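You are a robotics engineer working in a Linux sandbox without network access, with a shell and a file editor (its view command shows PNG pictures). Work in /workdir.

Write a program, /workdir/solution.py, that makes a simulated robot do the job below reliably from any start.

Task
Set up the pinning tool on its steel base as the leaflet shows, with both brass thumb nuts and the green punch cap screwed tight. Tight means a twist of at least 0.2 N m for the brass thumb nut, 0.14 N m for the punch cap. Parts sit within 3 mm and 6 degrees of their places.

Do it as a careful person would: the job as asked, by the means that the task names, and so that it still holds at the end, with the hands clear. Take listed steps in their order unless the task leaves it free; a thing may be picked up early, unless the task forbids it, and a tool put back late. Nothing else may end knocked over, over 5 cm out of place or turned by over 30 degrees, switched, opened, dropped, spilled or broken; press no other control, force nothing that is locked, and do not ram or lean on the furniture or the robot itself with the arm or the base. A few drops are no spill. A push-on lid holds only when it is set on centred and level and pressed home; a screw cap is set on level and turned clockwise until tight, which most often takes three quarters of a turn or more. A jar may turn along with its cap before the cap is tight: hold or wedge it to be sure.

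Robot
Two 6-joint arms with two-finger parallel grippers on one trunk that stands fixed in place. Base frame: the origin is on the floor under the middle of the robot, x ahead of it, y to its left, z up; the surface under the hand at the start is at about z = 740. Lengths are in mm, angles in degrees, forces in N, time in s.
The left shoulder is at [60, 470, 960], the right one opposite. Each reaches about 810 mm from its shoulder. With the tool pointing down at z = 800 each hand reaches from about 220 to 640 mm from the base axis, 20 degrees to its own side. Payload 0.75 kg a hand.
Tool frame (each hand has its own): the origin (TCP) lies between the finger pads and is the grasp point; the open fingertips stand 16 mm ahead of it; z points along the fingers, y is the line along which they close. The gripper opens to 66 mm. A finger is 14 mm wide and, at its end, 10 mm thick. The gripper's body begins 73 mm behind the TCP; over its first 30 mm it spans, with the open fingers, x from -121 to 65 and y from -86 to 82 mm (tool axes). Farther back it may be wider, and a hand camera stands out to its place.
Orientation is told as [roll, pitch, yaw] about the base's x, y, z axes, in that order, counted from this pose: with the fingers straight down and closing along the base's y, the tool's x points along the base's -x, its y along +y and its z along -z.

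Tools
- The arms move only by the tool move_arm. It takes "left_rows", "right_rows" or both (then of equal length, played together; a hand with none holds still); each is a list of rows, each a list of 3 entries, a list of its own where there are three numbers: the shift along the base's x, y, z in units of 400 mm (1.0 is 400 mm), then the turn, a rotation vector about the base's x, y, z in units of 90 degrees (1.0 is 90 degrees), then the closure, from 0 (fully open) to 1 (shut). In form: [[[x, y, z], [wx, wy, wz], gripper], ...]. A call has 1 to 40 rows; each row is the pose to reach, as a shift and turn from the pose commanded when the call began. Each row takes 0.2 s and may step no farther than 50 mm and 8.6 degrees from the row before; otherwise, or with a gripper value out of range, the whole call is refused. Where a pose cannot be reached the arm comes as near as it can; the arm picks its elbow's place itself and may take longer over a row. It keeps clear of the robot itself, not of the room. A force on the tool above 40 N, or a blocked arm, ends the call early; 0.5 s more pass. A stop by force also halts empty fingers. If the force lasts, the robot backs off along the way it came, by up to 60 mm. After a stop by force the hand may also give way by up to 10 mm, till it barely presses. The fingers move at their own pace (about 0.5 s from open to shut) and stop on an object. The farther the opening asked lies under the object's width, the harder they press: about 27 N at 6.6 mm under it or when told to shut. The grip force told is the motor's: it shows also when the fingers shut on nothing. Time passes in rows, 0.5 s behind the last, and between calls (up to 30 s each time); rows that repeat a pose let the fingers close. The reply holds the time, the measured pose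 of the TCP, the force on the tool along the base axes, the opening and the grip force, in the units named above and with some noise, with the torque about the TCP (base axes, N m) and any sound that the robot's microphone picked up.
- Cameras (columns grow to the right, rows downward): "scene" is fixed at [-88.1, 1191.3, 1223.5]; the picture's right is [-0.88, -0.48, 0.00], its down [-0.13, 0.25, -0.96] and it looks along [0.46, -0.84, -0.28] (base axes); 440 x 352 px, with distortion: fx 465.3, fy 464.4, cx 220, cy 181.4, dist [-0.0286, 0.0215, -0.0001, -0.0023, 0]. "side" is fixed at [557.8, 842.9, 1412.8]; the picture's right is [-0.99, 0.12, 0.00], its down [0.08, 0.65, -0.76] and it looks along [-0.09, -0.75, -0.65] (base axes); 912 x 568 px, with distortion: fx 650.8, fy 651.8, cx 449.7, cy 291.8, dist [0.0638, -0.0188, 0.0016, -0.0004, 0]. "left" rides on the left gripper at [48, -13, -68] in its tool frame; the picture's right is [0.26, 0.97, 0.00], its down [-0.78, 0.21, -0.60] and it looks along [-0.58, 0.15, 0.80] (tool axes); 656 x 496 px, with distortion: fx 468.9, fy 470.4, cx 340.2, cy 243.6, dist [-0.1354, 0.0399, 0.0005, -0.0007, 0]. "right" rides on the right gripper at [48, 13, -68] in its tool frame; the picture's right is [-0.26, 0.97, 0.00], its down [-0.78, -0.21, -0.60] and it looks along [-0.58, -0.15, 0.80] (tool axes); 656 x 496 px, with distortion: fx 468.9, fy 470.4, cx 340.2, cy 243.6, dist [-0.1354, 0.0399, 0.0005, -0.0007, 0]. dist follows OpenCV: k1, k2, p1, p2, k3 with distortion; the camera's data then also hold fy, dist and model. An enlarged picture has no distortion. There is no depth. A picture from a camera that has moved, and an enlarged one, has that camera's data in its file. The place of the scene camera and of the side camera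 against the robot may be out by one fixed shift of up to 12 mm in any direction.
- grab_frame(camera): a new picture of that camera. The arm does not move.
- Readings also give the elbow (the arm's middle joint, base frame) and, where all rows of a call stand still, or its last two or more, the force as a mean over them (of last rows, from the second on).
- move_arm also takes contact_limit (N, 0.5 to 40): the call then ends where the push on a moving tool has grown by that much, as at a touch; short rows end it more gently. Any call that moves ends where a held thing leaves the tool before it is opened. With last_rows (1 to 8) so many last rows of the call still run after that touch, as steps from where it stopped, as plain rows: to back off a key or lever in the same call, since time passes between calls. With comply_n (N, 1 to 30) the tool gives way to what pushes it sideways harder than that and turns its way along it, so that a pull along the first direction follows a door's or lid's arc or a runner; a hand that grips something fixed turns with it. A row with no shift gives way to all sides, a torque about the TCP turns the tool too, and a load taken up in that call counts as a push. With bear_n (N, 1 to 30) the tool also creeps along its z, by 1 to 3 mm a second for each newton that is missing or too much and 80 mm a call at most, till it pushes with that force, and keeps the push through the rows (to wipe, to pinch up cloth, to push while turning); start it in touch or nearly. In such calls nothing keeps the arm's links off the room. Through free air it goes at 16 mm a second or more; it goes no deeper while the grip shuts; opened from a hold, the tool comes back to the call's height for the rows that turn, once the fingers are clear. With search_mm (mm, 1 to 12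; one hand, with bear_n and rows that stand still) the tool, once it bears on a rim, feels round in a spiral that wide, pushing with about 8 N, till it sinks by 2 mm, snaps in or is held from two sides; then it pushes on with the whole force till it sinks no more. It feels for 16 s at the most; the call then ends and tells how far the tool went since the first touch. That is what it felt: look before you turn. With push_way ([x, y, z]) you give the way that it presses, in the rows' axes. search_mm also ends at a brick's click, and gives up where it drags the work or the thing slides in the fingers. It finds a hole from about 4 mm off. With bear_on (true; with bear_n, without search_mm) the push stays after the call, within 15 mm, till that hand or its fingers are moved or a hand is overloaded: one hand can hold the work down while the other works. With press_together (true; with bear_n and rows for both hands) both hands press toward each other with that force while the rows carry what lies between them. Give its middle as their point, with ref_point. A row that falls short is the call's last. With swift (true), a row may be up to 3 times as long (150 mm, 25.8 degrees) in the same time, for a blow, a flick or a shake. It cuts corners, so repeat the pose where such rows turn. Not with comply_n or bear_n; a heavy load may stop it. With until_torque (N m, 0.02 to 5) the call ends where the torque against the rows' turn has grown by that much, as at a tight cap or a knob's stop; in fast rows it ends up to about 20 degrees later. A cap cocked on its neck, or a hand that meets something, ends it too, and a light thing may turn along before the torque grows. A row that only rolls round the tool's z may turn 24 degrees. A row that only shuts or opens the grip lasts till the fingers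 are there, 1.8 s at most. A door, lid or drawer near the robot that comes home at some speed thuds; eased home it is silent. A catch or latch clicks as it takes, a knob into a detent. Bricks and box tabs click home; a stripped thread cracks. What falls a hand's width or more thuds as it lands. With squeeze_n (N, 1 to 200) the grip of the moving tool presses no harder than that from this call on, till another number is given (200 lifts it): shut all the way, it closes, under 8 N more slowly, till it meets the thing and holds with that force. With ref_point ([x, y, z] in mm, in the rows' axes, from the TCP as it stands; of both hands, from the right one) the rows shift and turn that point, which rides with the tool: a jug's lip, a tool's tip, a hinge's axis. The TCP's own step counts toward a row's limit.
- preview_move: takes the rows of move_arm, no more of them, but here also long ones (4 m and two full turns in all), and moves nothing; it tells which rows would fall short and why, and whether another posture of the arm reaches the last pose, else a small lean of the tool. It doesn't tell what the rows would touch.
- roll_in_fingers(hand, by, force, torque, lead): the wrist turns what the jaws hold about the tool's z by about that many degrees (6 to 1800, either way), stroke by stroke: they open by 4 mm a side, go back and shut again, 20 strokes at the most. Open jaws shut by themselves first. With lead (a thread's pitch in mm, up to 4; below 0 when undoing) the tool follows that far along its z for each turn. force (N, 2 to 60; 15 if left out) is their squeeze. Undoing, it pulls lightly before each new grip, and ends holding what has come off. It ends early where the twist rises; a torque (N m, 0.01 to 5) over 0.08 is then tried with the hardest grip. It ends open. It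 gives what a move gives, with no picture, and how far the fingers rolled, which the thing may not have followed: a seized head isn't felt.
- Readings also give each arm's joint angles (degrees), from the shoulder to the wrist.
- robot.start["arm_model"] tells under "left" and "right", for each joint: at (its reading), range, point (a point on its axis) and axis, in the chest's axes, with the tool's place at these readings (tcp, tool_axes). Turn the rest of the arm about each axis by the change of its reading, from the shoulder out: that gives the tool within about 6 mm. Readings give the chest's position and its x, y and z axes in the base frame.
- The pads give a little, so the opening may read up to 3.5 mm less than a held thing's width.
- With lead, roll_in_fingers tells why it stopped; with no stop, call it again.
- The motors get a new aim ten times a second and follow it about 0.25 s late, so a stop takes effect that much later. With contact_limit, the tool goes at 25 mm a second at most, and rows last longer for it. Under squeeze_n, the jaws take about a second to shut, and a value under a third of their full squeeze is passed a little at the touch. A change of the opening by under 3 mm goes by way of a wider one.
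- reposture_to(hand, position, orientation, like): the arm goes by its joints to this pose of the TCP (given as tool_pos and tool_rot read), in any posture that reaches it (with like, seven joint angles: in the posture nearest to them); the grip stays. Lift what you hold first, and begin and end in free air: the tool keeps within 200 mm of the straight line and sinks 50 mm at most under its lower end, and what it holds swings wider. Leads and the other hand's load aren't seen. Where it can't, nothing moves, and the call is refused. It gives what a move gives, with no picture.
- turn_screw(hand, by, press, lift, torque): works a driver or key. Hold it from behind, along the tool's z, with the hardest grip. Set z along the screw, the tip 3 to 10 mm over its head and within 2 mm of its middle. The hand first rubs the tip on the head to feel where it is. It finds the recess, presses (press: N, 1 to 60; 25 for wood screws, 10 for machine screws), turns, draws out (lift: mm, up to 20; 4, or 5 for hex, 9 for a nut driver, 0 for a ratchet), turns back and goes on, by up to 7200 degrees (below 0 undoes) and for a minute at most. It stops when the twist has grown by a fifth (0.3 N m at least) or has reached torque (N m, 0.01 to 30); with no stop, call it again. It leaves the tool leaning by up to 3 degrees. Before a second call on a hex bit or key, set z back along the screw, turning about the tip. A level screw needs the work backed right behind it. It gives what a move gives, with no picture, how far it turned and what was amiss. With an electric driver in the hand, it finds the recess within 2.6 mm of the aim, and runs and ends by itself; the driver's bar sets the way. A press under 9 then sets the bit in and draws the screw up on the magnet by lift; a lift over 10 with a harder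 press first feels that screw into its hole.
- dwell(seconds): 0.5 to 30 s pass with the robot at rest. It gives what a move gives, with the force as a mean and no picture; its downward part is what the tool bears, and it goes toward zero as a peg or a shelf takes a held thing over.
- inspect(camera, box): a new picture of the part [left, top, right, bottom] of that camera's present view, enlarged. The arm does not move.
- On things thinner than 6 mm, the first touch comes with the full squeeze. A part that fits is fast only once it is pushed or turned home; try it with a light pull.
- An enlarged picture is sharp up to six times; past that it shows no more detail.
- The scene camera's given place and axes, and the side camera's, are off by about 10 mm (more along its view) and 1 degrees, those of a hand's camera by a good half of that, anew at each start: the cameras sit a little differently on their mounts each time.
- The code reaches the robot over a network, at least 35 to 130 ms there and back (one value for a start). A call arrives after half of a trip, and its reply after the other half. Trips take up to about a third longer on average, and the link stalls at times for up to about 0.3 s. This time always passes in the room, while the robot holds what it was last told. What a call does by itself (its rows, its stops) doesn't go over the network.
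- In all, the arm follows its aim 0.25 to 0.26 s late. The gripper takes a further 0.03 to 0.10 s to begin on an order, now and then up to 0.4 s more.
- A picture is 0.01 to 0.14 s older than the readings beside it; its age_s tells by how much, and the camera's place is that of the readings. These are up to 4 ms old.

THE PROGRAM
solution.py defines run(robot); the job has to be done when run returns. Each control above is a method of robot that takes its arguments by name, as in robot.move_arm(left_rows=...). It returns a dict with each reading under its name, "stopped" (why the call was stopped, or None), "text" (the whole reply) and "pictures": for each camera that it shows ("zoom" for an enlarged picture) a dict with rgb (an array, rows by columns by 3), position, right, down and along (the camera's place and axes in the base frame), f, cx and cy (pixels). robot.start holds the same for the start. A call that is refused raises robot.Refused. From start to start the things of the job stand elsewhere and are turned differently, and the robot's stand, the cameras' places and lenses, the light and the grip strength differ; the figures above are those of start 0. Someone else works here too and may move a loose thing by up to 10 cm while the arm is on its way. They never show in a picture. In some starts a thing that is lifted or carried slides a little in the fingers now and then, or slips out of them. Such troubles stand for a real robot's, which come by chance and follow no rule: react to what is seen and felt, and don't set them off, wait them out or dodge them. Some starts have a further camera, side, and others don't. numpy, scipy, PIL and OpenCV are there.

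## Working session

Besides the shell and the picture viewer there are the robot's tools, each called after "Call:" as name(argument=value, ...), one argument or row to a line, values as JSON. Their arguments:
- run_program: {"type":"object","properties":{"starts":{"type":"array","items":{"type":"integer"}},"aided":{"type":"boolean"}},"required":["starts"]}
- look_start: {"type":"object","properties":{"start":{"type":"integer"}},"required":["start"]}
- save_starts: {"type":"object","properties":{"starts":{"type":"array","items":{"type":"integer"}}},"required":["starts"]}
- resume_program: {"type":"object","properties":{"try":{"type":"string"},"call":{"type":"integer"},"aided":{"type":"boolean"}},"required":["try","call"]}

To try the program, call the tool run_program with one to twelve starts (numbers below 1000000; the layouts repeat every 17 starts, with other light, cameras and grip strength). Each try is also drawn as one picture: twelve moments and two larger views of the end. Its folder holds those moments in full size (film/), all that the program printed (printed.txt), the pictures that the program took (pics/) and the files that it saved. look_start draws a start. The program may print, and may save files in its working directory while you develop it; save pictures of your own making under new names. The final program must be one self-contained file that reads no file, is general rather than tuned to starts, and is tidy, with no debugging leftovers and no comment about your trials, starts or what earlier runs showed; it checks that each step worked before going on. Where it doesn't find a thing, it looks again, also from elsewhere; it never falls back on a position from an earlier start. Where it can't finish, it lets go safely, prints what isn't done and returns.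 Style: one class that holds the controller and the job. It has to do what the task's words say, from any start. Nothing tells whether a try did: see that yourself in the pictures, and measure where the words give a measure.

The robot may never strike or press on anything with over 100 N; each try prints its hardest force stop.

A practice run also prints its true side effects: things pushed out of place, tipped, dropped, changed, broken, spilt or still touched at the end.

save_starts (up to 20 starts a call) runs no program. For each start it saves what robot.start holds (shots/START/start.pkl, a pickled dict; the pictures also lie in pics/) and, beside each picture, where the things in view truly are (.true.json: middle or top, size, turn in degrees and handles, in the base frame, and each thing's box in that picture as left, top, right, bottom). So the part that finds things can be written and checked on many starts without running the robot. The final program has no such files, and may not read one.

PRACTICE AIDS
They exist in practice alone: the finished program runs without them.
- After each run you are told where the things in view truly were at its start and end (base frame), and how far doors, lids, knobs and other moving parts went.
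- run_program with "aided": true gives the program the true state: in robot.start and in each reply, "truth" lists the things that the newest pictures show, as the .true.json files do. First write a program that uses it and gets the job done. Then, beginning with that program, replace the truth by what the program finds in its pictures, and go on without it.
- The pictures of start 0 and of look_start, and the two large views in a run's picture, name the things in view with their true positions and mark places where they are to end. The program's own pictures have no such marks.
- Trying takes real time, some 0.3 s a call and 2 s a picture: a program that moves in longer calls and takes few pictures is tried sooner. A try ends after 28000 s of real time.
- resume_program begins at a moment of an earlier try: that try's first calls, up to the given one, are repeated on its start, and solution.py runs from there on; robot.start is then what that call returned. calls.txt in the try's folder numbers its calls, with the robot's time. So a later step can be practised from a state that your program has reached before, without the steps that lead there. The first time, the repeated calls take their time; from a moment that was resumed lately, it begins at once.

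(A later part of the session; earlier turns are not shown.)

```bash
cd /workdir; wc -l src/*.py; cat src/a_head.py src/b_shapes.py
```

```text
  141 src/a_head.py
  164 src/b_shapes.py
  201 src/c_pictures.py
  278 src/d_job.py
  228 src/e_find.py
  218 src/f_move.py
  130 src/g_plan.py
  328 src/h_work.py
 1688 total
"""Sets up the pinning tool on its base, guided by the two hand cameras.

Known shapes are fitted to the edges in the pictures. One Kalman filter holds the pose of
every thing together with the errors of the joints and of the camera mounts. Each part is
picked up, measured in the fingers, brought over its place, felt in and checked.
Lengths are in mm; angles are in radians unless a name or a comment says degrees.
"""
from types import SimpleNamespace as Record

import cv2
import numpy as np

DEG = np.pi / 180
HANDS = ("left", "right")
X, Y, Z = np.eye(3)

# ---------------------------------------------------------------- rigid motions


def rot(vector):
    return cv2.Rodrigues(np.array(vector, float))[0]


def unrot(matrix):
    return cv2.Rodrigues(np.ascontiguousarray(matrix))[0].ravel()


def pose(position=(0, 0, 0), turn=(0, 0, 0)):
    T = np.eye(4)
    T[:3, :3], T[:3, 3] = rot(turn), position
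    return T


def spin(axis, degrees):
    return pose(turn=axis * degrees * DEG)


def twist(six):
    return pose(six[:3], six[3:])


def untwist(T):
    return np.r_[T[:3, 3], unrot(T[:3, :3])]


def inv(T):
    return np.linalg.inv(T)


def apply(T, points):
    return points @ np.swapaxes(T[..., :3, :3], -1, -2) + T[..., None, :3, 3]


def adjoint(T):
    R = T[:3, :3]
    return np.block([[R, np.cross(T[:3, 3], R.T).T], [np.zeros((3, 3)), R]])


def spread(shift, rise, tilt, turn):
    """Covariance of a pose: sideways, along z, tilt and turn about z (degrees)."""
    return np.diag(np.square([shift, shift, rise, tilt * DEG, tilt * DEG, turn * DEG]))


def own_axes(T):
    """Turns a twist told along the world's axes into one along the pose's own."""
    return np.kron(np.eye(2), T[:3, :3].T)


def raised(T, height):
    return pose(height * Z) @ T


def norm(vectors):
    return np.linalg.norm(vectors, axis=-1)


# ---------------------------------------------------------------- the arms

SHOULDER = {"left": np.array([60.0, 470.0, 960.0]), "right": np.array([60.0, -470.0, 960.0])}
UPPER_ARM, FOREARM, WRIST = np.array([59.55, 0, 300]), 300.0, 199.74
JOINT_AXES = (Z, Y, Y, Z, Y, Z)
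JOINT_LOW = np.radians([-110, -60, 29, -100, 12, -170])
JOINT_HIGH = np.radians([110, 68.5, 165, 100, 121, 170])
JOINT_STOP = np.radians([174, 69.9, 177, 174, 125.5, 174.5])
SLACK = np.radians([0.28, 0.65, 0.45, 0.06, 0.06, 0.3])
SAG = np.array([0, 10, 5.3, 0, 1, 0])
STIFFNESS = np.array([250, 250, 227, 57, 57, 57]) * 1000.0
WANDER = 0.08 * DEG
OPEN = 66.0
DOWN = np.diag([-1.0, 1, -1, 1])


def chain(hand, q):
    """The tool's pose, and a point on and the direction of each joint's axis."""
    T, points, axes = pose(SHOULDER[hand]), [], []
    for angle, axis, link in zip(q, JOINT_AXES, (0 * Z, 0 * Z, UPPER_ARM, FOREARM * Z, 0 * Z, 0 * Z)):
        T = T @ pose(link, axis * angle)
        points.append(T[:3, 3])
        axes.append(T[:3, :3] @ axis)
    return T @ pose(WRIST * Z), np.array(points), np.array(axes)


def forward(hand, q):
    return chain(hand, q)[0]


def inverse(hand, T):
    """Joint angles for one tool pose or a stack of them; out of reach gives a straight arm."""
    R = T[..., :3, :3]
    wrist = T[..., :3, 3] - WRIST * R[..., 2] - SHOULDER[hand]
    upper, kink = norm(UPPER_ARM), np.arctan2(UPPER_ARM[0], UPPER_ARM[2])
    waist = np.arctan2(wrist[..., 1], wrist[..., 0])
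    bend = np.arccos(np.clip((norm(wrist) ** 2 - upper**2 - FOREARM**2) / (2 * upper * FOREARM), -1, 1))
    lean = np.arctan2(norm(wrist[..., :2]), wrist[..., 2])
    lean = lean - np.arctan2(FOREARM * np.sin(bend), upper + FOREARM * np.cos(bend))
    cw, sw, cp, sp = np.cos(waist), np.sin(waist), np.cos(lean + bend), np.sin(lean + bend)
    axes = np.array([[cw * cp, sw * cp, -sp], [-sw, cw, 0 * cw], [cw * sp, sw * sp, cp]])
    M = np.moveaxis(axes, (0, 1), (-2, -1)) @ R
    return np.stack([waist, lean - kink, bend + kink, np.arctan2(M[..., 1, 2], M[..., 0, 2]),
                     np.arccos(np.clip(M[..., 2, 2], -1, 1)), np.arctan2(M[..., 2, 1], -M[..., 2, 0])], -1)


def within_limits(q, beyond=0):
    return ((q > JOINT_LOW - beyond) & (q < JOINT_HIGH + beyond)).all(-1)


def hand_balls(hand, opening):
    """The hand as balls (x, y, z, radius) in the tool's frame; the first twelve are the fingertips."""
    finger = ((10, 2.5, 5, 5), (4, 4, 5, 5), (-3, 6, 6, 6), (-13, 8, 10, 8), (-25, 11, 13, 10), (-40, 13, 17, 14),
              (-60, 13, 17, 16))
    return np.array([(a * x, b * (opening / 2 + y), z, r) for z, x, y, r in finger for a in (-1, 1) for b in (-1, 1)]
                    + [(x, y, -89, 18) for x in (-24, 17) for y in range(-70, 71, 28)]
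                    + [(51, -13 if hand == "left" else 13, -85, 19), (-60, 0, -118, 30), (-95, 0, -118, 30)]
                    + [(0, 0, z, 40) for z in (-130, -165, -200)], float)


def pointing_down(position, yaw, lean=0):
    """Tool pose with the camera on the side opposite to the direction yaw (degrees)."""
    return pose(position) @ spin(Z, yaw) @ spin(Y, -lean) @ DOWN


# ---------------------------------------------------------------- shapes


def shape(boxes=(), turned=(), holes=(), lines=(), step=1.5):
    """Edges and solids of a thing.

    boxes: (x, y, length, width, bottom, top); turned: (x, y, [(radius, z), ...]) from the
    bottom up; holes: (x, y, radius, z, 1 on top or -1 below); lines: polylines facing up.
    An edge point is (place, its stretch of the edge, the normals of its two faces).
    """
    edges, flanks, solids = [], [], []

    def line(a, b, first, second):
        count = max(2, round(norm(b - a) / step))
        edges.extend([*(a + (b - a) * (i + 0.5) / count), *((b - a) / count), *first, *second] for i in range(count))

    def circle(x, y, radius, z, first, second):
        count = max(16, round(2 * np.pi * radius / step))
        for angle in np.arange(count) * 2 * np.pi / count:
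            out = np.array([np.cos(angle), np.sin(angle), 0])
            edges.append([*([x, y, z] + radius * out), *(np.cross(Z, out) * 2 * np.pi * radius / count),
                          *(first[0] * out + first[1] * Z), *(second[0] * out + second[1] * Z)])

    for x, y, length, width, bottom, top in boxes:
        middle, half = np.array([x, y, (bottom + top) / 2]), np.array([length, width, top - bottom]) / 2
        solids.append([0, *middle, *half])
        for along, u, v in ((X, Y, Z), (Y, Z, X), (Z, X, Y)):
            for a, b in ((u, v), (u, -v), (-u, v), (-u, -v)):
                line(middle + half * (a + b - along), middle + half * (a + b + along), a, b)
    for x, y, profile in turned:
        points = np.array([(0, profile[0][1]), *profile, (0, profile[-1][1])], float)
        runs = np.diff(points, axis=0)
        normals = np.c_[runs[:, 1], -runs[:, 0]] / norm(runs)[:, None]
        for i in range(1, len(runs)):
            circle(x, y, *points[i], normals[i - 1], normals[i])
            if runs[i, 1] > 0:
                radius, count = min(points[i:i + 2, 0]), max(1, round(runs[i, 1] / step))
                solids.append([1, x, y, points[i:i + 2, 1].mean(), radius, radius, runs[i, 1] / 2])
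                flanks.extend([x, y, *(points[i] + runs[i] * (k + 0.5) / count), *(runs[i] / count)]
                              for k in range(count))
    for x, y, radius, z, up in holes:
        circle(x, y, radius, z, (0, up), (0, up))
    for polyline in lines:
        for a, b in zip(polyline, polyline[1:]):
            line(np.array(a, float), np.array(b, float), Z, Z)
    edges, solids = np.array(edges), np.array(solids)
    low, high = edges[:, :3].min(0), edges[:, :3].max(0)
    return Record(edges=edges, flanks=np.reshape(flanks, (-1, 6)), solids=solids, round=not boxes,
                  middle=(low + high) / 2, size=high - low, radius=norm(edges[:, :3] - (low + high) / 2).max())


def both_sides(x, *rest):
    return [(-x, *rest), (x, *rest)]


def through(holes, thickness):
    return [(*hole, z, up) for hole in holes for z, up in ((0, -1), (thickness, 1))]


SHAPES = {
    "base": shape([(0, 0, 176, 92, 0, 20), *both_sides(75, -22, 14, 24, 20, 32)],
                  both_sides(56, -22, [(3.9, 20), (3.9, 54.3), (2.9, 56)])
                  + both_sides(22, -18, [(4, 20), (4, 27.7), (2.2, 29.7)]),
                  both_sides(68, 22, 7.2, 20, 1), step=3),
    "rack": shape([(0, 0, 180, 48, 0, 6), (0, 0, 156, 32, 6, 26)], holes=[(0, 0, 4.5, 26, 1)], step=3),
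    "leaflet": shape([(0, 163, 420, 326, -110, 0)], step=50),
    "nest": shape([(0, 0, 84, 58, 0, 12)], holes=through([*both_sides(22, -15, 5.2), (0, 17, 9.2)], 12), step=2),
    "bush": shape(turned=[(0, 0, [(7, 0), (8, 1), (8, 23), (7, 24)])], holes=through([(0, 0, 2.85)], 24)),
    "clamp": shape([(0, 0, 44, 20, 0, 9)], holes=through([(0, 0, 5.4)], 9)),
    "nut": shape(turned=[(0, 0, [(8, 0), (8, 5.5), (13.7, 5.5), (13.7, 13.6), (12.9, 15)])],
                 holes=through([(0, 0, 4.4)], 15)),
    "pillar": shape(turned=[(0, 0, [(4.9, 0), (6, 1.6), (6, 83.4), (4.9, 85)])]),
    "spring": shape(turned=[(0, 0, [(10.9, 0), (10.9, 40)])], holes=through([(0, 0, 6.75)], 40)),
    "bar": shape([(0, 0, 164, 44, 0, 14)], [(0, -8, [(11, 14), (11, 23), (10, 24)])],
                 through(both_sides(68, 0, 7), 14) + [(0, -8, 5.3, 24, 1)],
                 [[(23, 0.7, 14), (42.7, 0.7, 14), (34, -17.4, 14), (23, 0.7, 14)]], step=2.5),
    "punch": shape(turned=[(0, 0, [(1.8, 0), (1.8, 4.9), (3.95, 7.8), (3.95, 34), (7.4, 34), (7.4, 44)])]),
    "cap": shape(turned=[(0, 0, [(16, 0), (15.75, 21.7), (14.4, 23.4), (7.2, 23.4), (7.2, 34), (6.25, 35)])]),
}


def finger_corners(width, side):
    """The four corners at a finger's tip and the four 38 mm behind them, in the tool's frame."""
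    sections = ((16.1, 8.3, -1.85, -0.07, 1.52), (-22, 15.2, -16.3, 4.08, 19.53))
    return np.array([[(x, side * (width / 2 + y), z)
                      for x, y in ((front, inner), (front, outer), (back, outer), (back, inner))]
                     for z, front, back, inner, outer in sections])


def finger_outline(width, hand):
    """The fingers' outline as their own camera sees it, in the form of a shape."""
    rows = []
    for side in (-1, 1):
        tip, root = finger_corners(width, side)
        lines = [(tip[1], root[1], 20), (tip[0], tip[1], 2)]
        if width > 45 or (side > 0) == (hand == "left"):
            lines += [(tip[3], root[3], 20), (tip[0], tip[3], 6)]
        rows += [[*(a + (b - a) * (i + 0.5) / count), *((b - a) / count), *X, *X]
                 for a, b, count in lines for i in range(count)]
    return Record(edges=np.array(rows), flanks=np.zeros((0, 6)), solids=np.zeros((0, 7)), middle=0 * Z)


def behind_fingers(width, eye, points, margin=0.8):
    """Which of the points (tool frame) the fingers hide from the eye."""
    covered = np.zeros(len(points), bool)
    for side in (-1, 1):
        root = np.array([[(x, side * (width / 2 + y), z) for x, y in ((r, inner), (r, 60), (-r, 60), (-r, inner))]
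                         for z, r, inner in ((-22, 16, 4.2), (-50, 24, 7))])
        for tip, base in (finger_corners(width, side), root):
            normals = np.vstack([np.cross(base - tip, np.roll(base, 1, 0) - base), Z, Z])
            anchors = np.vstack([tip, tip[0], base[0]])
            normals *= np.sign(((anchors - (tip + base).mean(0) / 2) * normals).sum(1))[:, None] / norm(normals)[:, None]
            gap, rate = ((anchors - eye) * normals).sum(1) + margin, (points - eye) @ normals.T + 1e-9
            enter = np.where(rate < 0, gap / rate, 0).max(1)
            covered |= enter < np.minimum(np.where(rate > 0, gap / rate, 1).min(1), 1)
    return covered


def hidden(solids, eye, points, margin=-0.25):
    """Which of the points the boxes and upright cylinders hide from the eye."""
    ray = (points - eye)[:, None] + 1e-9
    start, half, is_round = eye - solids[:, 1:4], solids[:, 4:] + margin, solids[:, 0] > 0
    a, b = (-half - start) / ray, (half - start) / ray
    near, far = np.minimum(a, b), np.maximum(a, b)
    square, cross = (ray[..., :2] ** 2).sum(-1), (ray[..., :2] * start[:, :2]).sum(-1)
    root = np.sqrt(np.maximum(cross**2 - square * ((start[:, :2] ** 2).sum(1) - half[:, 0] ** 2), 0))
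    enter = np.maximum(near[..., 2], np.where(is_round, (-cross - root) / square, near[..., :2].max(-1)))
    leave = np.minimum(far[..., 2], np.where(is_round, (root - cross) / square, far[..., :2].min(-1)))
    return ((enter < leave) & (leave > 0) & (enter < 1)).any(1)


def distance(solids, points):
    """Signed distance from each point to the nearest of the solids."""
    offset = np.abs(points[..., None, :] - solids[:, 1:4])
    radial = np.stack([norm(offset[..., :2]), 0 * offset[..., 2], offset[..., 2]], -1)
    beyond = np.where(solids[:, :1] > 0, radial, offset) - solids[:, 4:]
    return (norm(np.maximum(beyond, 0)) + np.minimum(beyond.max(-1), 0)).min(-1)


def part_balls(form):
    """A part as balls (x, y, z, radius): its edges, thinned out."""
    points = np.vstack([form.edges[:, :3], form.flanks[:, [0, 1, 3]]])
    points = points[np.unique(np.round(points / 12), axis=0, return_index=True)[1]]
    return np.c_[points, np.full(len(points), 3.0)]


def outline(form, eye):
    """Points of the edges and of the silhouette seen from the eye, and their stretches; blunt edges count less."""
    edges = form.edges
    sight = (eye - edges[:, :3]) / norm(eye - edges[:, :3])[:, None]
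    faces = np.array([(sight * edges[:, 6:9]).sum(1), (sight * edges[:, 9:]).sum(1)]) > 0.03
    faint = faces.all(0) & (np.abs((edges[:, 6:9] * edges[:, 9:]).sum(1) - 0.74) < 0.24)
    edges = np.c_[edges[:, :3], edges[:, 3:6] * np.where(faint, 0.3, 1)[:, None]][faces.any(0)]
    x, y, radius, z, widen, rise = form.flanks.T
    cosine = (radius + widen / rise * (eye[2] - z)) / (np.hypot(eye[0] - x, eye[1] - y) + 1e-9)
    for side in (-1, 1):
        angle = np.arctan2(eye[1] - y, eye[0] - x) + side * np.arccos(np.clip(cosine, -1, 1))
        c, s = np.cos(angle), np.sin(angle)
        flank = np.c_[x + radius * c, y + radius * s, z, widen * c, widen * s, rise]
        edges = np.vstack([edges, flank[np.abs(cosine) < 0.95]])
    edges = edges[~hidden(form.solids, eye, edges[:, :3])]
    return edges[:, :3], edges[:, 3:]
```

```bash
cd /workdir; cat src/c_pictures.py src/d_job.py
```

```text
# ---------------------------------------------------------------- pictures

GOOD_FIT = 0.5


def camera_pose(picture):
    left, _, right = np.linalg.svd(np.array([picture["right"], picture["down"], picture["along"]], float).T)
    T = pose(picture["position"])
    T[:3, :3] = left @ right
    return T


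def edge_field(rgb):
    """The colour structure tensor, scaled by the local brightness."""
    image = cv2.GaussianBlur(rgb.astype(np.float32), (0, 0), 0.8)
    gx, gy = cv2.Scharr(image, -1, 1, 0) / 32, cv2.Scharr(image, -1, 0, 1) / 32
    total = np.ones((1, 3), np.float32)
    scale = (cv2.GaussianBlur(cv2.transform(image, total / 3), (0, 0), 8) + 40) ** -2
    return cv2.merge([cv2.transform(product, total) * scale for product in (gx * gx, gx * gy, gy * gy)])


def project(view, points):
    plane = points[..., :2] / np.maximum(points[..., 2:], 1.0)
    a, b = plane[..., 0], plane[..., 1]
    k1, k2, p1, p2 = view.dist[:4]
    r2 = np.minimum(a * a + b * b, 2.0)
    gain = 1 + k1 * r2 + k2 * r2 * r2
    bent = [a * gain + 2 * p1 * a * b + p2 * (r2 + 2 * a * a), b * gain + p1 * (r2 + 2 * b * b) + 2 * p2 * a * b]
    return np.stack(bent, -1) * view.focal + view.centre


def rays(view, pixels):
    points = np.c_[(pixels - view.centre) / view.focal, np.ones(len(pixels))]
    for _ in range(6):
        points[:, :2] += (pixels - project(view, points)) / view.focal
    return points


def in_picture(view, pixels, border=3):
    return ((pixels > border) & (pixels < view.size - 1 - border)).all(-1)


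def edge_strength(view, pixels, normals, interpolation=cv2.INTER_CUBIC):
    """Contrast across the given normals at pixels of the form (edge point, sample, 2)."""
    field = cv2.remap(view.field, pixels.astype(np.float32), None, interpolation)
    a, b = normals[..., :1], normals[..., 1:]
    across = field[..., 0] * a * a + 2 * field[..., 1] * a * b + field[..., 2] * b * b
    return np.sqrt(np.maximum(3 * across - 2 * (field[..., 0] + field[..., 2]), 0))


def nearby_edges(view, pixels, normals, reach):
    """Offsets and qualities of the four strongest edges along each normal."""
    steps = np.arange(-reach - 1, reach + 1.01, 0.5)
    strength = edge_strength(view, pixels[:, None] + steps[:, None] * normals[:, None], normals)
    before, middle, after = strength[:, :-2], strength[:, 1:-1], strength[:, 2:]
    peaks = np.where((middle > before) & (middle >= after), middle, 0)
    best = np.argsort(-peaks, 1)[:, :4]
    before, peaks, after = (np.take_along_axis(array, best, 1) for array in (before, peaks, after))
    fine = 0.25 * (before - after) / np.minimum(before - 2 * peaks + after, -1e-9) * (peaks > 0)
    return steps[1:-1][best] + fine, np.clip((peaks - 0.012) / 0.05, 0, 1)


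def trace(view, form, C, covered):
    """The outline of a shape at the camera-frame pose C, as far as the picture can show it."""
    points, stretches = outline(form, inv(C)[:3, 3])
    seen = apply(C, points)
    pixels = project(view, seen)
    tangents = project(view, apply(C, points + stretches)) - pixels
    lengths = norm(tangents) + 1e-9
    keep = in_picture(view, pixels) & (seen[:, 2] > 20)
    keep[keep] = ~covered(seen[keep])
    normals = np.c_[tangents[:, 1], -tangents[:, 0]] / lengths[:, None]
    return Record(points=points[keep], pixels=pixels[keep], normals=normals[keep], lengths=lengths[keep],
                  share=keep.sum() / max(len(keep), 1))


def pixel_rates(view, C, line):
    """How far each outline point moves along its normal for a twist of the shape."""
    seen = apply(C, line.points)
    rates = np.stack([((project(view, seen + 0.05 * axis) - line.pixels) * line.normals).sum(1) / 0.05
                      for axis in C[:3, :3].T], 1)
    return np.c_[rates, np.cross(line.points, rates)]


def coarse_offsets(view, line, rates, covariance, window):
    """Searches shifts and the two next likeliest deformations for the best lie of an outline."""
    values, vectors = np.linalg.eigh(covariance)
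    modes = rates @ vectors * np.sqrt(np.maximum(values, 0))
    modes -= line.normals @ np.linalg.lstsq(line.normals, modes, rcond=None)[0]
    modes, sizes, _ = np.linalg.svd(modes / np.sqrt(len(modes)), full_matrices=False)
    modes *= np.sqrt(len(modes))
    amounts = [np.linspace(-2.2, 2.2, 2 * min(int(size / 1.5), 5) + 1) * size * (size > 1.5) for size in sizes[:2]]
    steps = np.arange(-window, window + 1, max(2, window / 22))
    shifts = np.stack(np.meshgrid(steps, steps), -1).reshape(-1, 2)
    every = slice(None, None, len(modes) // 70 + 1)
    soft = Record(field=cv2.GaussianBlur(view.field, (0, 0), 1.8) * 2) if window > 25 else view
    best = (-1, None)
    for bend in (a * modes[:, 0] + b * modes[:, 1] for a in amounts[0] for b in amounts[1]):
        pixels = (line.pixels + bend[:, None] * line.normals)[every, None] + shifts
        strength = np.minimum(edge_strength(soft, pixels, line.normals[every], cv2.INTER_LINEAR) / 0.07, 1)
        support = np.average(strength, 0, line.lengths[every]) - 0.05 * norm(shifts) / window
        if support.max() > best[0]:
            best = (support.max(), bend + line.normals @ shifts[support.argmax()])
    return best[1]


def fit(view, form, expected, covariance, covered):
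    """Fits a shape to the edges near its expected camera-frame pose; None if it is out of sight."""
    C, line = expected, trace(view, form, expected, covered)
    if len(line.points) < 12:
        return None
    rates = pixel_rates(view, C, line)
    reach = np.clip(2.5 * np.sqrt(np.percentile(((rates @ covariance) * rates).sum(1), 80)), 3, 80)
    if reach > 8:
        wanted = coarse_offsets(view, line, rates, covariance, reach)
        C = C @ twist(np.linalg.solve(covariance @ rates.T @ rates + np.eye(6), covariance @ rates.T @ wanted))
        reach = np.clip(np.ptp(line.pixels, axis=0).max() / 12, 4, min(reach, 16))
    for reach in np.geomspace(reach, 2, 2 + int(reach > 4) + int(reach > 8)):
        line = trace(view, form, C, covered)
        if len(line.points) < 12:
            return None
        offsets, quality = nearby_edges(view, line.pixels, line.normals, reach)
        rates, moved, step = pixel_rates(view, C, line), untwist(inv(expected) @ C), np.zeros(6)
        for scale in np.geomspace(reach * 0.6, max(reach * 0.25, 0.6), 6):
            miss = offsets - (rates @ step)[:, None]
            belief = quality * np.exp(-0.5 * (miss / scale) ** 2)
            belief /= belief.sum(1, keepdims=True) + 0.25
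            # Errors of neighbouring edge points are alike: 10 pixels of edge count as one reading.
            weighted = rates.T * np.minimum(line.lengths / 10, 1) / scale**2
            information = (weighted * belief.sum(1)) @ rates
            pull = weighted @ (belief * offsets).sum(1) + information @ moved
            step = np.linalg.solve(covariance @ information + np.eye(6), covariance @ pull) - moved
        C = C @ twist(step)
    support = (quality * np.exp(-0.5 * (miss / 0.9) ** 2)).max(1)
    return Record(pose=C, score=np.average(support, weights=line.lengths), share=line.share, line=line,
                  length=line.lengths.sum(), information=information, pull=pull)


def edge_pixels(view):
    """The crests of the picture's edges, and a neighbour along the edge for each."""
    xx, xy, yy = cv2.split(view.field)
    strength = np.sqrt(np.hypot(xx - yy, 2 * xy))
    rows, columns = np.nonzero(strength[2:-2, 2:-2] > 0.028)
    rows, columns = rows + 2, columns + 2
    angle = 0.5 * np.arctan2(2 * xy[rows, columns], (xx - yy)[rows, columns])
    du, dv = np.round(np.cos(angle)).astype(int), np.round(np.sin(angle)).astype(int)
    crest = strength[rows, columns] > np.maximum(strength[rows + dv, columns + du], strength[rows - dv, columns - du])
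    pixels = np.c_[columns, rows][crest].astype(float)
    return pixels, pixels + np.c_[-np.sin(angle), np.cos(angle)][crest]


HUES = {"orange": (-15, 27), "yellow": (27, 75), "green": (75, 165), "mat": (165, 208), "blue": (208, 255)}


def colour_masks(rgb):
    hue, saturation, value = cv2.split(cv2.cvtColor(cv2.blur(rgb, (2, 2)).astype(np.float32), cv2.COLOR_RGB2HSV))
    hue = (hue + 15) % 360 - 15
    vivid = (saturation > 0.24) & (saturation * value > 11)
    masks = {name: vivid & (hue >= low) & (hue < high) for name, (low, high) in HUES.items()}
    masks["grey"], masks["brass"] = ~vivid, vivid & (hue > 15) & (hue < 140)
    return masks


def vote(form, rest, edges, count):
    """The likeliest table poses of a shape, by letting level edges vote for its place and turn."""
    points, stretches = outline(form, apply(inv(rest), np.array([[1.0, 2, 3000]]))[0])
    points, stretches = apply(rest, points), stretches @ rest[:3, :3].T
    level = np.abs(stretches[:, 2]) < 0.2 * norm(stretches)
    every = slice(None, None, level.sum() // 70 + 1)
    points, stretches = points[level][every], stretches[level][every]
    cell = np.clip(form.radius / 18, 2.5, 5)
    turns = 1 if form.round and abs(rest[2, 2]) > 0.9 else int(np.clip(form.radius * 1.5, 36, 72))
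    hits = edges.foot[:, None] + edges.slope[:, None] * points[:, 2:]
    yaw = edges.angle[:, None] - np.arctan2(stretches[:, 1], stretches[:, 0])
    arm = (points[:, 0] + 1j * points[:, 1]) * np.exp(1j * yaw)
    arm = np.stack([arm.real, arm.imag], -1)
    low = edges.foot.min(0) - 30
    size = ((edges.foot.max(0) + 30 - low) / cell).astype(int) + 1
    outward = (points[:, :2] - points[:, :2].mean(0)) / np.ptp(points[:, :2], axis=0)
    sides = np.round(np.arctan2(outward[:, 1], outward[:, 0]) * 2 / np.pi) % 4
    centres, angles = np.stack([hits - arm, hits + arm]), np.stack([yaw, yaw + np.pi])
    index = np.clip(np.round((centres - low) / cell).astype(int), 0, size - 1)
    flat = (np.round(angles / (2 * np.pi) * turns).astype(int) % turns * size[0] + index[..., 0]) * size[1]
    flat, tally = flat + index[..., 1], np.zeros((turns, *size), np.float32)
    # The four sides of the shape are counted apart, so that one long line cannot outvote a whole outline.
    for side in (sides == number for number in np.unique(sides)):
        votes = np.zeros((turns, *size), np.float32)
        np.add.at(votes.ravel(), flat[..., side].ravel(), np.float32(1 / side.sum()))
        for layer in votes:
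            cv2.GaussianBlur(layer, (3, 3), 0, layer)
        for k in range(turns):
            tally[k] += np.sqrt(np.sqrt(2 * votes[k] + votes[k - 1] + votes[(k + 1) % turns]))
    found = []
    for _ in range(count):
        k, i, j = np.unravel_index(tally.argmax(), tally.shape)
        found.append(pose([*(low + cell * np.array([i, j])), 0]) @ spin(Z, 360 * k / turns) @ rest)
        near = round(max(8, form.radius / 4) / cell)
        tally[np.arange(k - 3, k + 4) % turns, max(i - near, 0):i + near + 1, max(j - near, 0):j + near + 1] = 0
    return found


# ---------------------------------------------------------------- what the parts are and where they go

KINDS = {"leaflet": (1, "grey"), "rack": (1, "blue"), "base": (1, "grey"), "nest": (1, "orange"),
         "bush": (1, "brass"), "clamp": (2, "grey"), "nut": (2, "brass"), "pillar": (2, "grey"),
         "spring": (2, "yellow"), "bar": (1, "grey"), "punch": (1, "grey"), "cap": (1, "green")}
LANDMARKS = ("base", "rack", "bar", "nest")
SMALL_PARTS = ("spring", "cap", "nut", "bush", "clamp", "punch")
UPRIGHT = np.eye(4)
RESTS = {"punch": [pose([-22, 0, 2]) @ spin(Y, 81.5)]}

# Ways to hold a part: the point held, the closing axis (None: any across a round part), the
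# width there, how far the fingertips go below that point, and a penalty.
GRIPS = {
    "nest": [((x, 0, 7), Y, 58, 5, abs(x) / 4) for x in (0, -24, 24)],
    "bush": [((0, 0, 19.5), None, 16, 5.5, 0)],
    "clamp": [((0, 0, 5.5), Y, 20, 4, 0), ((0, 0, 5.5), X, 44, 4, 1)],
    "nut": [((0, 0, 9.5), None, 27.6, 6.5, 0)],
    "pillar": [((0, 0, 62), None, 12, 14, 0)],
    "spring": [((0, 0, 29), None, 21.8, 12, 0)],
    "bar": [((0, 0, 8), Y, 44, 6, 0), ((0, -8, 20), None, 20, 4.5, 12)],
    "punch": [((0, 0, 40), None, 14.8, 6, 0)],
    "cap": [((0, 0, 14), None, 31.6, 9, 0)],
}
LEANS = np.arange(-44, 53, 4)
PAD = np.array([(x, 0, z) for x in np.linspace(-6, 8, 8) for z in np.linspace(-10, 16, 27)])
STANDOFF, RELEASE = 50, 9
SYMMETRIES = {kind: np.array([spin(Z, yaw) for yaw in range(0, 360, 15 if form.round else 180 if kind == "clamp" else 360)])
              for kind, form in SHAPES.items()}

# The leaflet's steps: the kind of part, what it sits on and its place there, how far above that
# place it meets each pin or hole, and how far above it the part is let go.
STEPS = [Record(kind=kind, support=support, place=(x, y, z), entries=entries, release=release)
         for kind, support, xs, y, z, entries, release in (
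             ("nest", "base", [0], -3, 20, [9.7], 0),
             ("bush", "nest", [0], 17, 0, [12], 0),
             ("clamp", "base", [-56, 56], -22, 32, [24], 0),
             ("nut", "base", [-56, 56], -22, 41, [15], 7),
             ("pillar", "base", [-68, 68], 22, 5, [15], 0),
             ("spring", "base", [-68, 68], 22, 20, [70], 0),
             ("bar", "base", [0], 22, 60, [30], 0),
             ("punch", "bar", [0], -8, -10, [34], 7),
             ("cap", "bar", [0], -8, 14, [20, 10], 4.5))
         for x in xs]
SCREWS = {"nut": Record(point=(0, 0, 13.5), dip=6, width=27.6, tight=0.2),
          "cap": Record(point=(0, 0, 17), dip=9, width=31.6, tight=0.14)}
PATIENCE = 6

# Hand poses for looking over the table: x, y toward the arm's own side, z, yaw and lean in degrees.
SURVEYS = [[(330, 560, 970, -85, 0), (570, 580, 965, -85, 0), (480, 400, 970, -5, 0), (520, 280, 955, -150, 0),
            (420, 330, 960, -85, 0), (430, 160, 965, -20, -5), (350, 120, 960, -75, 0)],
           [(330, 480, 965, 0, -10), (560, 500, 955, -20, 5), (560, 420, 955, -120, 0), (400, 560, 960, -120, 0),
            (280, 300, 965, 0, -12), (520, 200, 955, -70, 5), (280, 110, 965, -10, -12), (400, 250, 955, 80, 0)]]
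PARK = (300, 540, 1020, 0, 0)


class Trouble(Exception):
    """A step did not go as planned."""


class PinningToolJob:
    """Controller for both arms, the estimate of the scene, and the steps of the leaflet."""

    def __init__(self, robot):
        self.robot = robot
        self.table = 740.0
        self.arms, self.views, self.guesses, self.planned = {}, [], [], []
        for index, hand in enumerate(HANDS):
            tool = self.tool_reading(robot.start, hand)
            mount = inv(tool) @ camera_pose(robot.start["pictures"][hand])
            q = inverse(hand, tool)
            self.arms[hand] = Record(q=q, aim=q, command=q, q_seen=q, bias=np.zeros(6),
                                     closure=0.0, width=OPEN, told_mount=mount, mount=mount, offset=np.zeros(6),
                                     wander=np.zeros(6), slot=1 + 18 * index, held=None, parked=False,
                                     synced=False, angles=robot.start[hand + "_joint angles"], force=np.zeros(3))
        self.things = [Record(name=f"{kind} {number + 1}" if count > 1 else kind, kind=kind, form=SHAPES[kind],
                              pose=None, last=None, holder=None, placed=None, doubted=False)
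                       for kind, (count, _) in KINDS.items() for number in range(count)]
        for index, thing in enumerate(self.things):
            thing.slot = slice(37 + 6 * index, 43 + 6 * index)
        self.reset_covariance()

    def of(self, kind):
        return [thing for thing in self.things if thing.kind == kind]

    def known(self):
        return [thing for thing in self.things if thing.pose is not None]

    def log(self, *words):
        pass

    # ------------------------------------------------------------ the estimate

    def reset_covariance(self):
        """State: table height; per arm joint offsets, their wander and the camera mount; all things."""
        arm = np.r_[np.radians([1.5, 1.2, 1.2, 3, 2, 2]), [WANDER] * 6, [0.4] * 3, [0.15 * DEG] * 3]
        self.covariance = np.diag(np.r_[0.5, arm, arm, np.zeros(6 * len(self.things))] ** 2)
        for thing in self.known():
            if thing.kind != "pillar":
                self.set_down(thing, thing.pose, spread(30, 0.1, 0.1, 5))

    def derive(self, thing, T, rates, covariance):
        """Gives a thing a new pose, whose error follows the state by these rates and has a part of its own."""
        change = np.eye(len(self.covariance))
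        change[thing.slot] = rates
        thing.pose, self.covariance = T, change @ self.covariance @ change.T
        self.covariance[thing.slot, thing.slot] += covariance

    def set_down(self, thing, T, covariance, support=None):
        """Sets a thing on the table or on a support, with an uncertainty told along the world's axes."""
        own, rates = own_axes(T), np.zeros((6, len(self.covariance)))
        if support is None:
            rates[:, 0] = own[:, 2]
        else:
            rates[:, support.slot] = adjoint(inv(T) @ support.pose)
        self.derive(thing, T, rates, own @ covariance @ own.T)
        if thing.kind == "rack":
            for pillar, x in zip(self.of("pillar"), (-58, 58)):
                self.set_down(pillar, T @ pose([x, 0, 6]), spread(0.3, 0.2, 0.6, 1), thing)

    def jog(self):
        """Work on the tool may have shifted the base, the bar or a single part a little, with what is on it."""
        fitted = [thing for thing in self.things if thing.placed]
        groups = [(thing, [], spread(0.2, 0.2, 0.5, 0.4)) for thing in fitted]
        groups += [(self.of("base")[0], fitted, spread(0.6, 0, 0, 0.3))]
        groups += [(bar, [thing for thing in fitted if thing.placed.support == "bar"], spread(0.6, 0.2, 0, 0.3))
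                   for bar in self.of("bar") if bar.placed]
        for carrier, riders, covariance in groups:
            rates = np.zeros((len(self.covariance), 6))
            for thing in (carrier, *riders):
                rates[thing.slot] = adjoint(inv(thing.pose) @ carrier.pose)
            self.covariance += rates @ covariance @ rates.T

    def tool(self, hand, q=None):
        """Where the tool truly is at these joint readings."""
        arm = self.arms[hand]
        return forward(hand, (arm.q if q is None else q) + arm.offset + arm.wander)

    def joints_for(self, hand, T):
        """The joint readings at which the tool truly has this pose."""
        return inverse(hand, T) - self.arms[hand].offset - self.arms[hand].wander

    def place_of(self, thing):
        return self.tool(thing.holder) @ thing.pose if thing.holder else thing.pose

    def on_tool(self, hand, q, frame):
        """The pose of a frame that rides with the tool, and how its error depends on the state."""
        arm = self.arms[hand]
        tool, points, axes = chain(hand, q + arm.offset + arm.wander)
        joints = adjoint(inv(tool @ frame)) @ np.c_[np.cross(points, axes), axes].T
        rates = np.zeros((6, len(self.covariance)))
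        rates[:, arm.slot:arm.slot + 12] = np.c_[joints, joints]
        return tool @ frame, rates

    def camera(self, view):
        arm = self.arms[view.hand]
        T, rates = self.on_tool(view.hand, view.q, arm.mount)
        rates[:, arm.slot + 12:arm.slot + 18] = np.eye(6)
        return T, rates

    def correct(self, rates, result):
        """Kalman update with the information that a fit has gained."""
        shared = self.covariance @ rates.T
        gain = shared @ inv(np.eye(6) + result.information @ rates @ shared)
        change = gain @ result.pull
        self.covariance -= gain @ result.information @ shared.T
        self.covariance = (self.covariance + self.covariance.T) / 2
        self.table += change[0]
        for arm in self.arms.values():
            offset, wander, mount = change[arm.slot:arm.slot + 18].reshape(3, 6)
            arm.offset, arm.wander, arm.mount = arm.offset + offset, arm.wander + wander, arm.mount @ twist(mount)
        for thing in self.known():
            thing.pose = thing.pose @ twist(change[thing.slot])

    def let_wander(self, hand, q):
        """Part of the joints' error is new after a change of posture."""
        arm = self.arms[hand]
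        kept = 0.95 * np.exp(-norm(q - arm.q_seen) / (30 * DEG))
        part = slice(arm.slot + 6, arm.slot + 12)
        self.covariance[part] *= kept
        self.covariance[:, part] *= kept
        self.covariance[part, part] += (1 - kept**2) * WANDER**2 * np.eye(6)
        arm.wander, arm.q_seen = arm.wander * kept, q

    # ------------------------------------------------------------ seeing

    def make_view(self, hand, picture):
        arm = self.arms[hand]
        return Record(hand=hand, width=arm.width, q=inverse(hand, camera_pose(picture) @ inv(arm.told_mount)),
                      field=edge_field(picture["rgb"]), colours=colour_masks(picture["rgb"]),
                      size=np.array(picture["rgb"].shape[1::-1]),
                      focal=np.array([picture["f"], picture.get("fy", picture["f"])]),
                      centre=np.array([picture["cx"], picture["cy"]]), dist=picture.get("dist", np.zeros(5)))

    def take_view(self, hand):
        view = self.make_view(hand, self.robot.grab_frame(camera=hand)["pictures"][hand])
        self.arms[hand].q = view.q
        return view

    def cover(self, view, apart=(), margin=0.5):
        """A test of which camera-frame points lie behind the fingers or behind other things."""
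        mount, camera = self.arms[view.hand].mount, self.camera(view)[0]
        others = [(thing.form, inv(thing.pose) @ (mount if thing.holder else camera)) for thing in self.known()
                  if all(thing is not other for other in apart) and thing.holder in (None, view.hand)]

        def covered(points):
            result = behind_fingers(view.width, mount[:3, 3], apply(mount, points), margin + 0.3)
            for form, T in others:
                local, eye = apply(T, points), T[:3, 3]
                near = norm(np.cross(local - eye, form.middle - eye)) < (form.radius + 4) * norm(local - eye)
                if near.any():
                    result[near] |= hidden(form.solids, eye, local[near], margin)
            return result
        return covered

    def expect(self, view, thing):
        """A thing's pose in the camera's frame, and how its error depends on the state."""
        arm = self.arms[view.hand]
        camera, rates = self.camera(view)
        if thing.holder:
            camera, rates[:, arm.slot:arm.slot + 12] = arm.mount, 0
        C = inv(camera) @ thing.pose
        rates = -adjoint(inv(C)) @ rates
        rates[:, thing.slot] += np.eye(6)
        return C, rates

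    def sight(self, view, thing, C, covariance):
        """The fit of a thing's shape, or None if too little of it can be in view."""
        middle = apply(C, thing.form.middle[None])[0]
        if (np.abs(middle[:2]) > middle[2] * np.array([0.9, 0.65]) + 1.4 * thing.form.radius).any():
            return None
        result = fit(view, thing.form, C, covariance, self.cover(view, [thing]))
        return result if result and result.length > 60 and (result.share > 0.3 or result.length > 400) else None

    def track(self, view, thing, doubts=()):
        """Refines a thing's pose in a view; a doubt (a wider spread) is taken up if the fit gains clearly by it."""
        C, rates = self.expect(view, thing)
        covariance = rates @ self.covariance @ rates.T
        best, taken = self.sight(view, thing, C, covariance), 0
        for doubt in doubts:
            result = self.sight(view, thing, C, covariance + doubt)
            if result and result.score > max(GOOD_FIT, best.score + 0.07 if best else 0):
                self.log("doubt", thing.name, best and best.score, result.score, untwist(inv(C) @ result.pose) * [1, 1, 1, 57, 57, 57])
                best, taken = result, doubt
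        if best and best.score > GOOD_FIT:
            self.covariance[thing.slot, thing.slot] += taken
            self.correct(rates, best)
            thing.doubted = False
        elif best and best.score < 0.3 and best.share > 0.6 and best.length > 120:
            self.log("doubted", thing.name, best.score, best.share, best.length)
            thing.doubted = True
        return best

    def absorb(self, view, doubts=None):
        """Refines the estimate with every known thing in the view; gives the fits by name."""
        self.let_wander(view.hand, view.q)
        doubts = doubts or {}
        things = [thing for thing in self.known() if thing.kind != "leaflet" and thing.holder in (None, view.hand)]
        things.sort(key=lambda thing: (not thing.holder, -thing.form.radius))
        return {thing.name: self.track(view, thing, doubts.get(thing.name, ())) for thing in things}

    def calibrate_mount(self, views):
        """Finds how a camera sits on its hand from the outline of the fingers."""
        arm = self.arms[views[0].hand]
        doubt = adjoint(arm.told_mount) @ spread(5.5, 5.5, 0.6, 0.6) @ adjoint(arm.told_mount).T
        best = (0, arm.told_mount)
        for first in range(len(views)):
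            C, covariance, scores = inv(arm.told_mount), doubt, []
            for view in views[first:] + views[:first]:
                result = fit(view, finger_outline(view.width, view.hand), C, covariance,
                             lambda points: np.zeros(len(points), bool))
                scores.append(result.score if result else 0)
                if scores[-1] > 0.6:
                    C, covariance = result.pose, inv(inv(covariance) + 0.2 * result.information)
            best = max(best, (np.mean(scores), inv(C)), key=lambda entry: entry[0])
            if min(scores) > 0.75:
                break
        arm.mount = best[1]
        return best[0]
```

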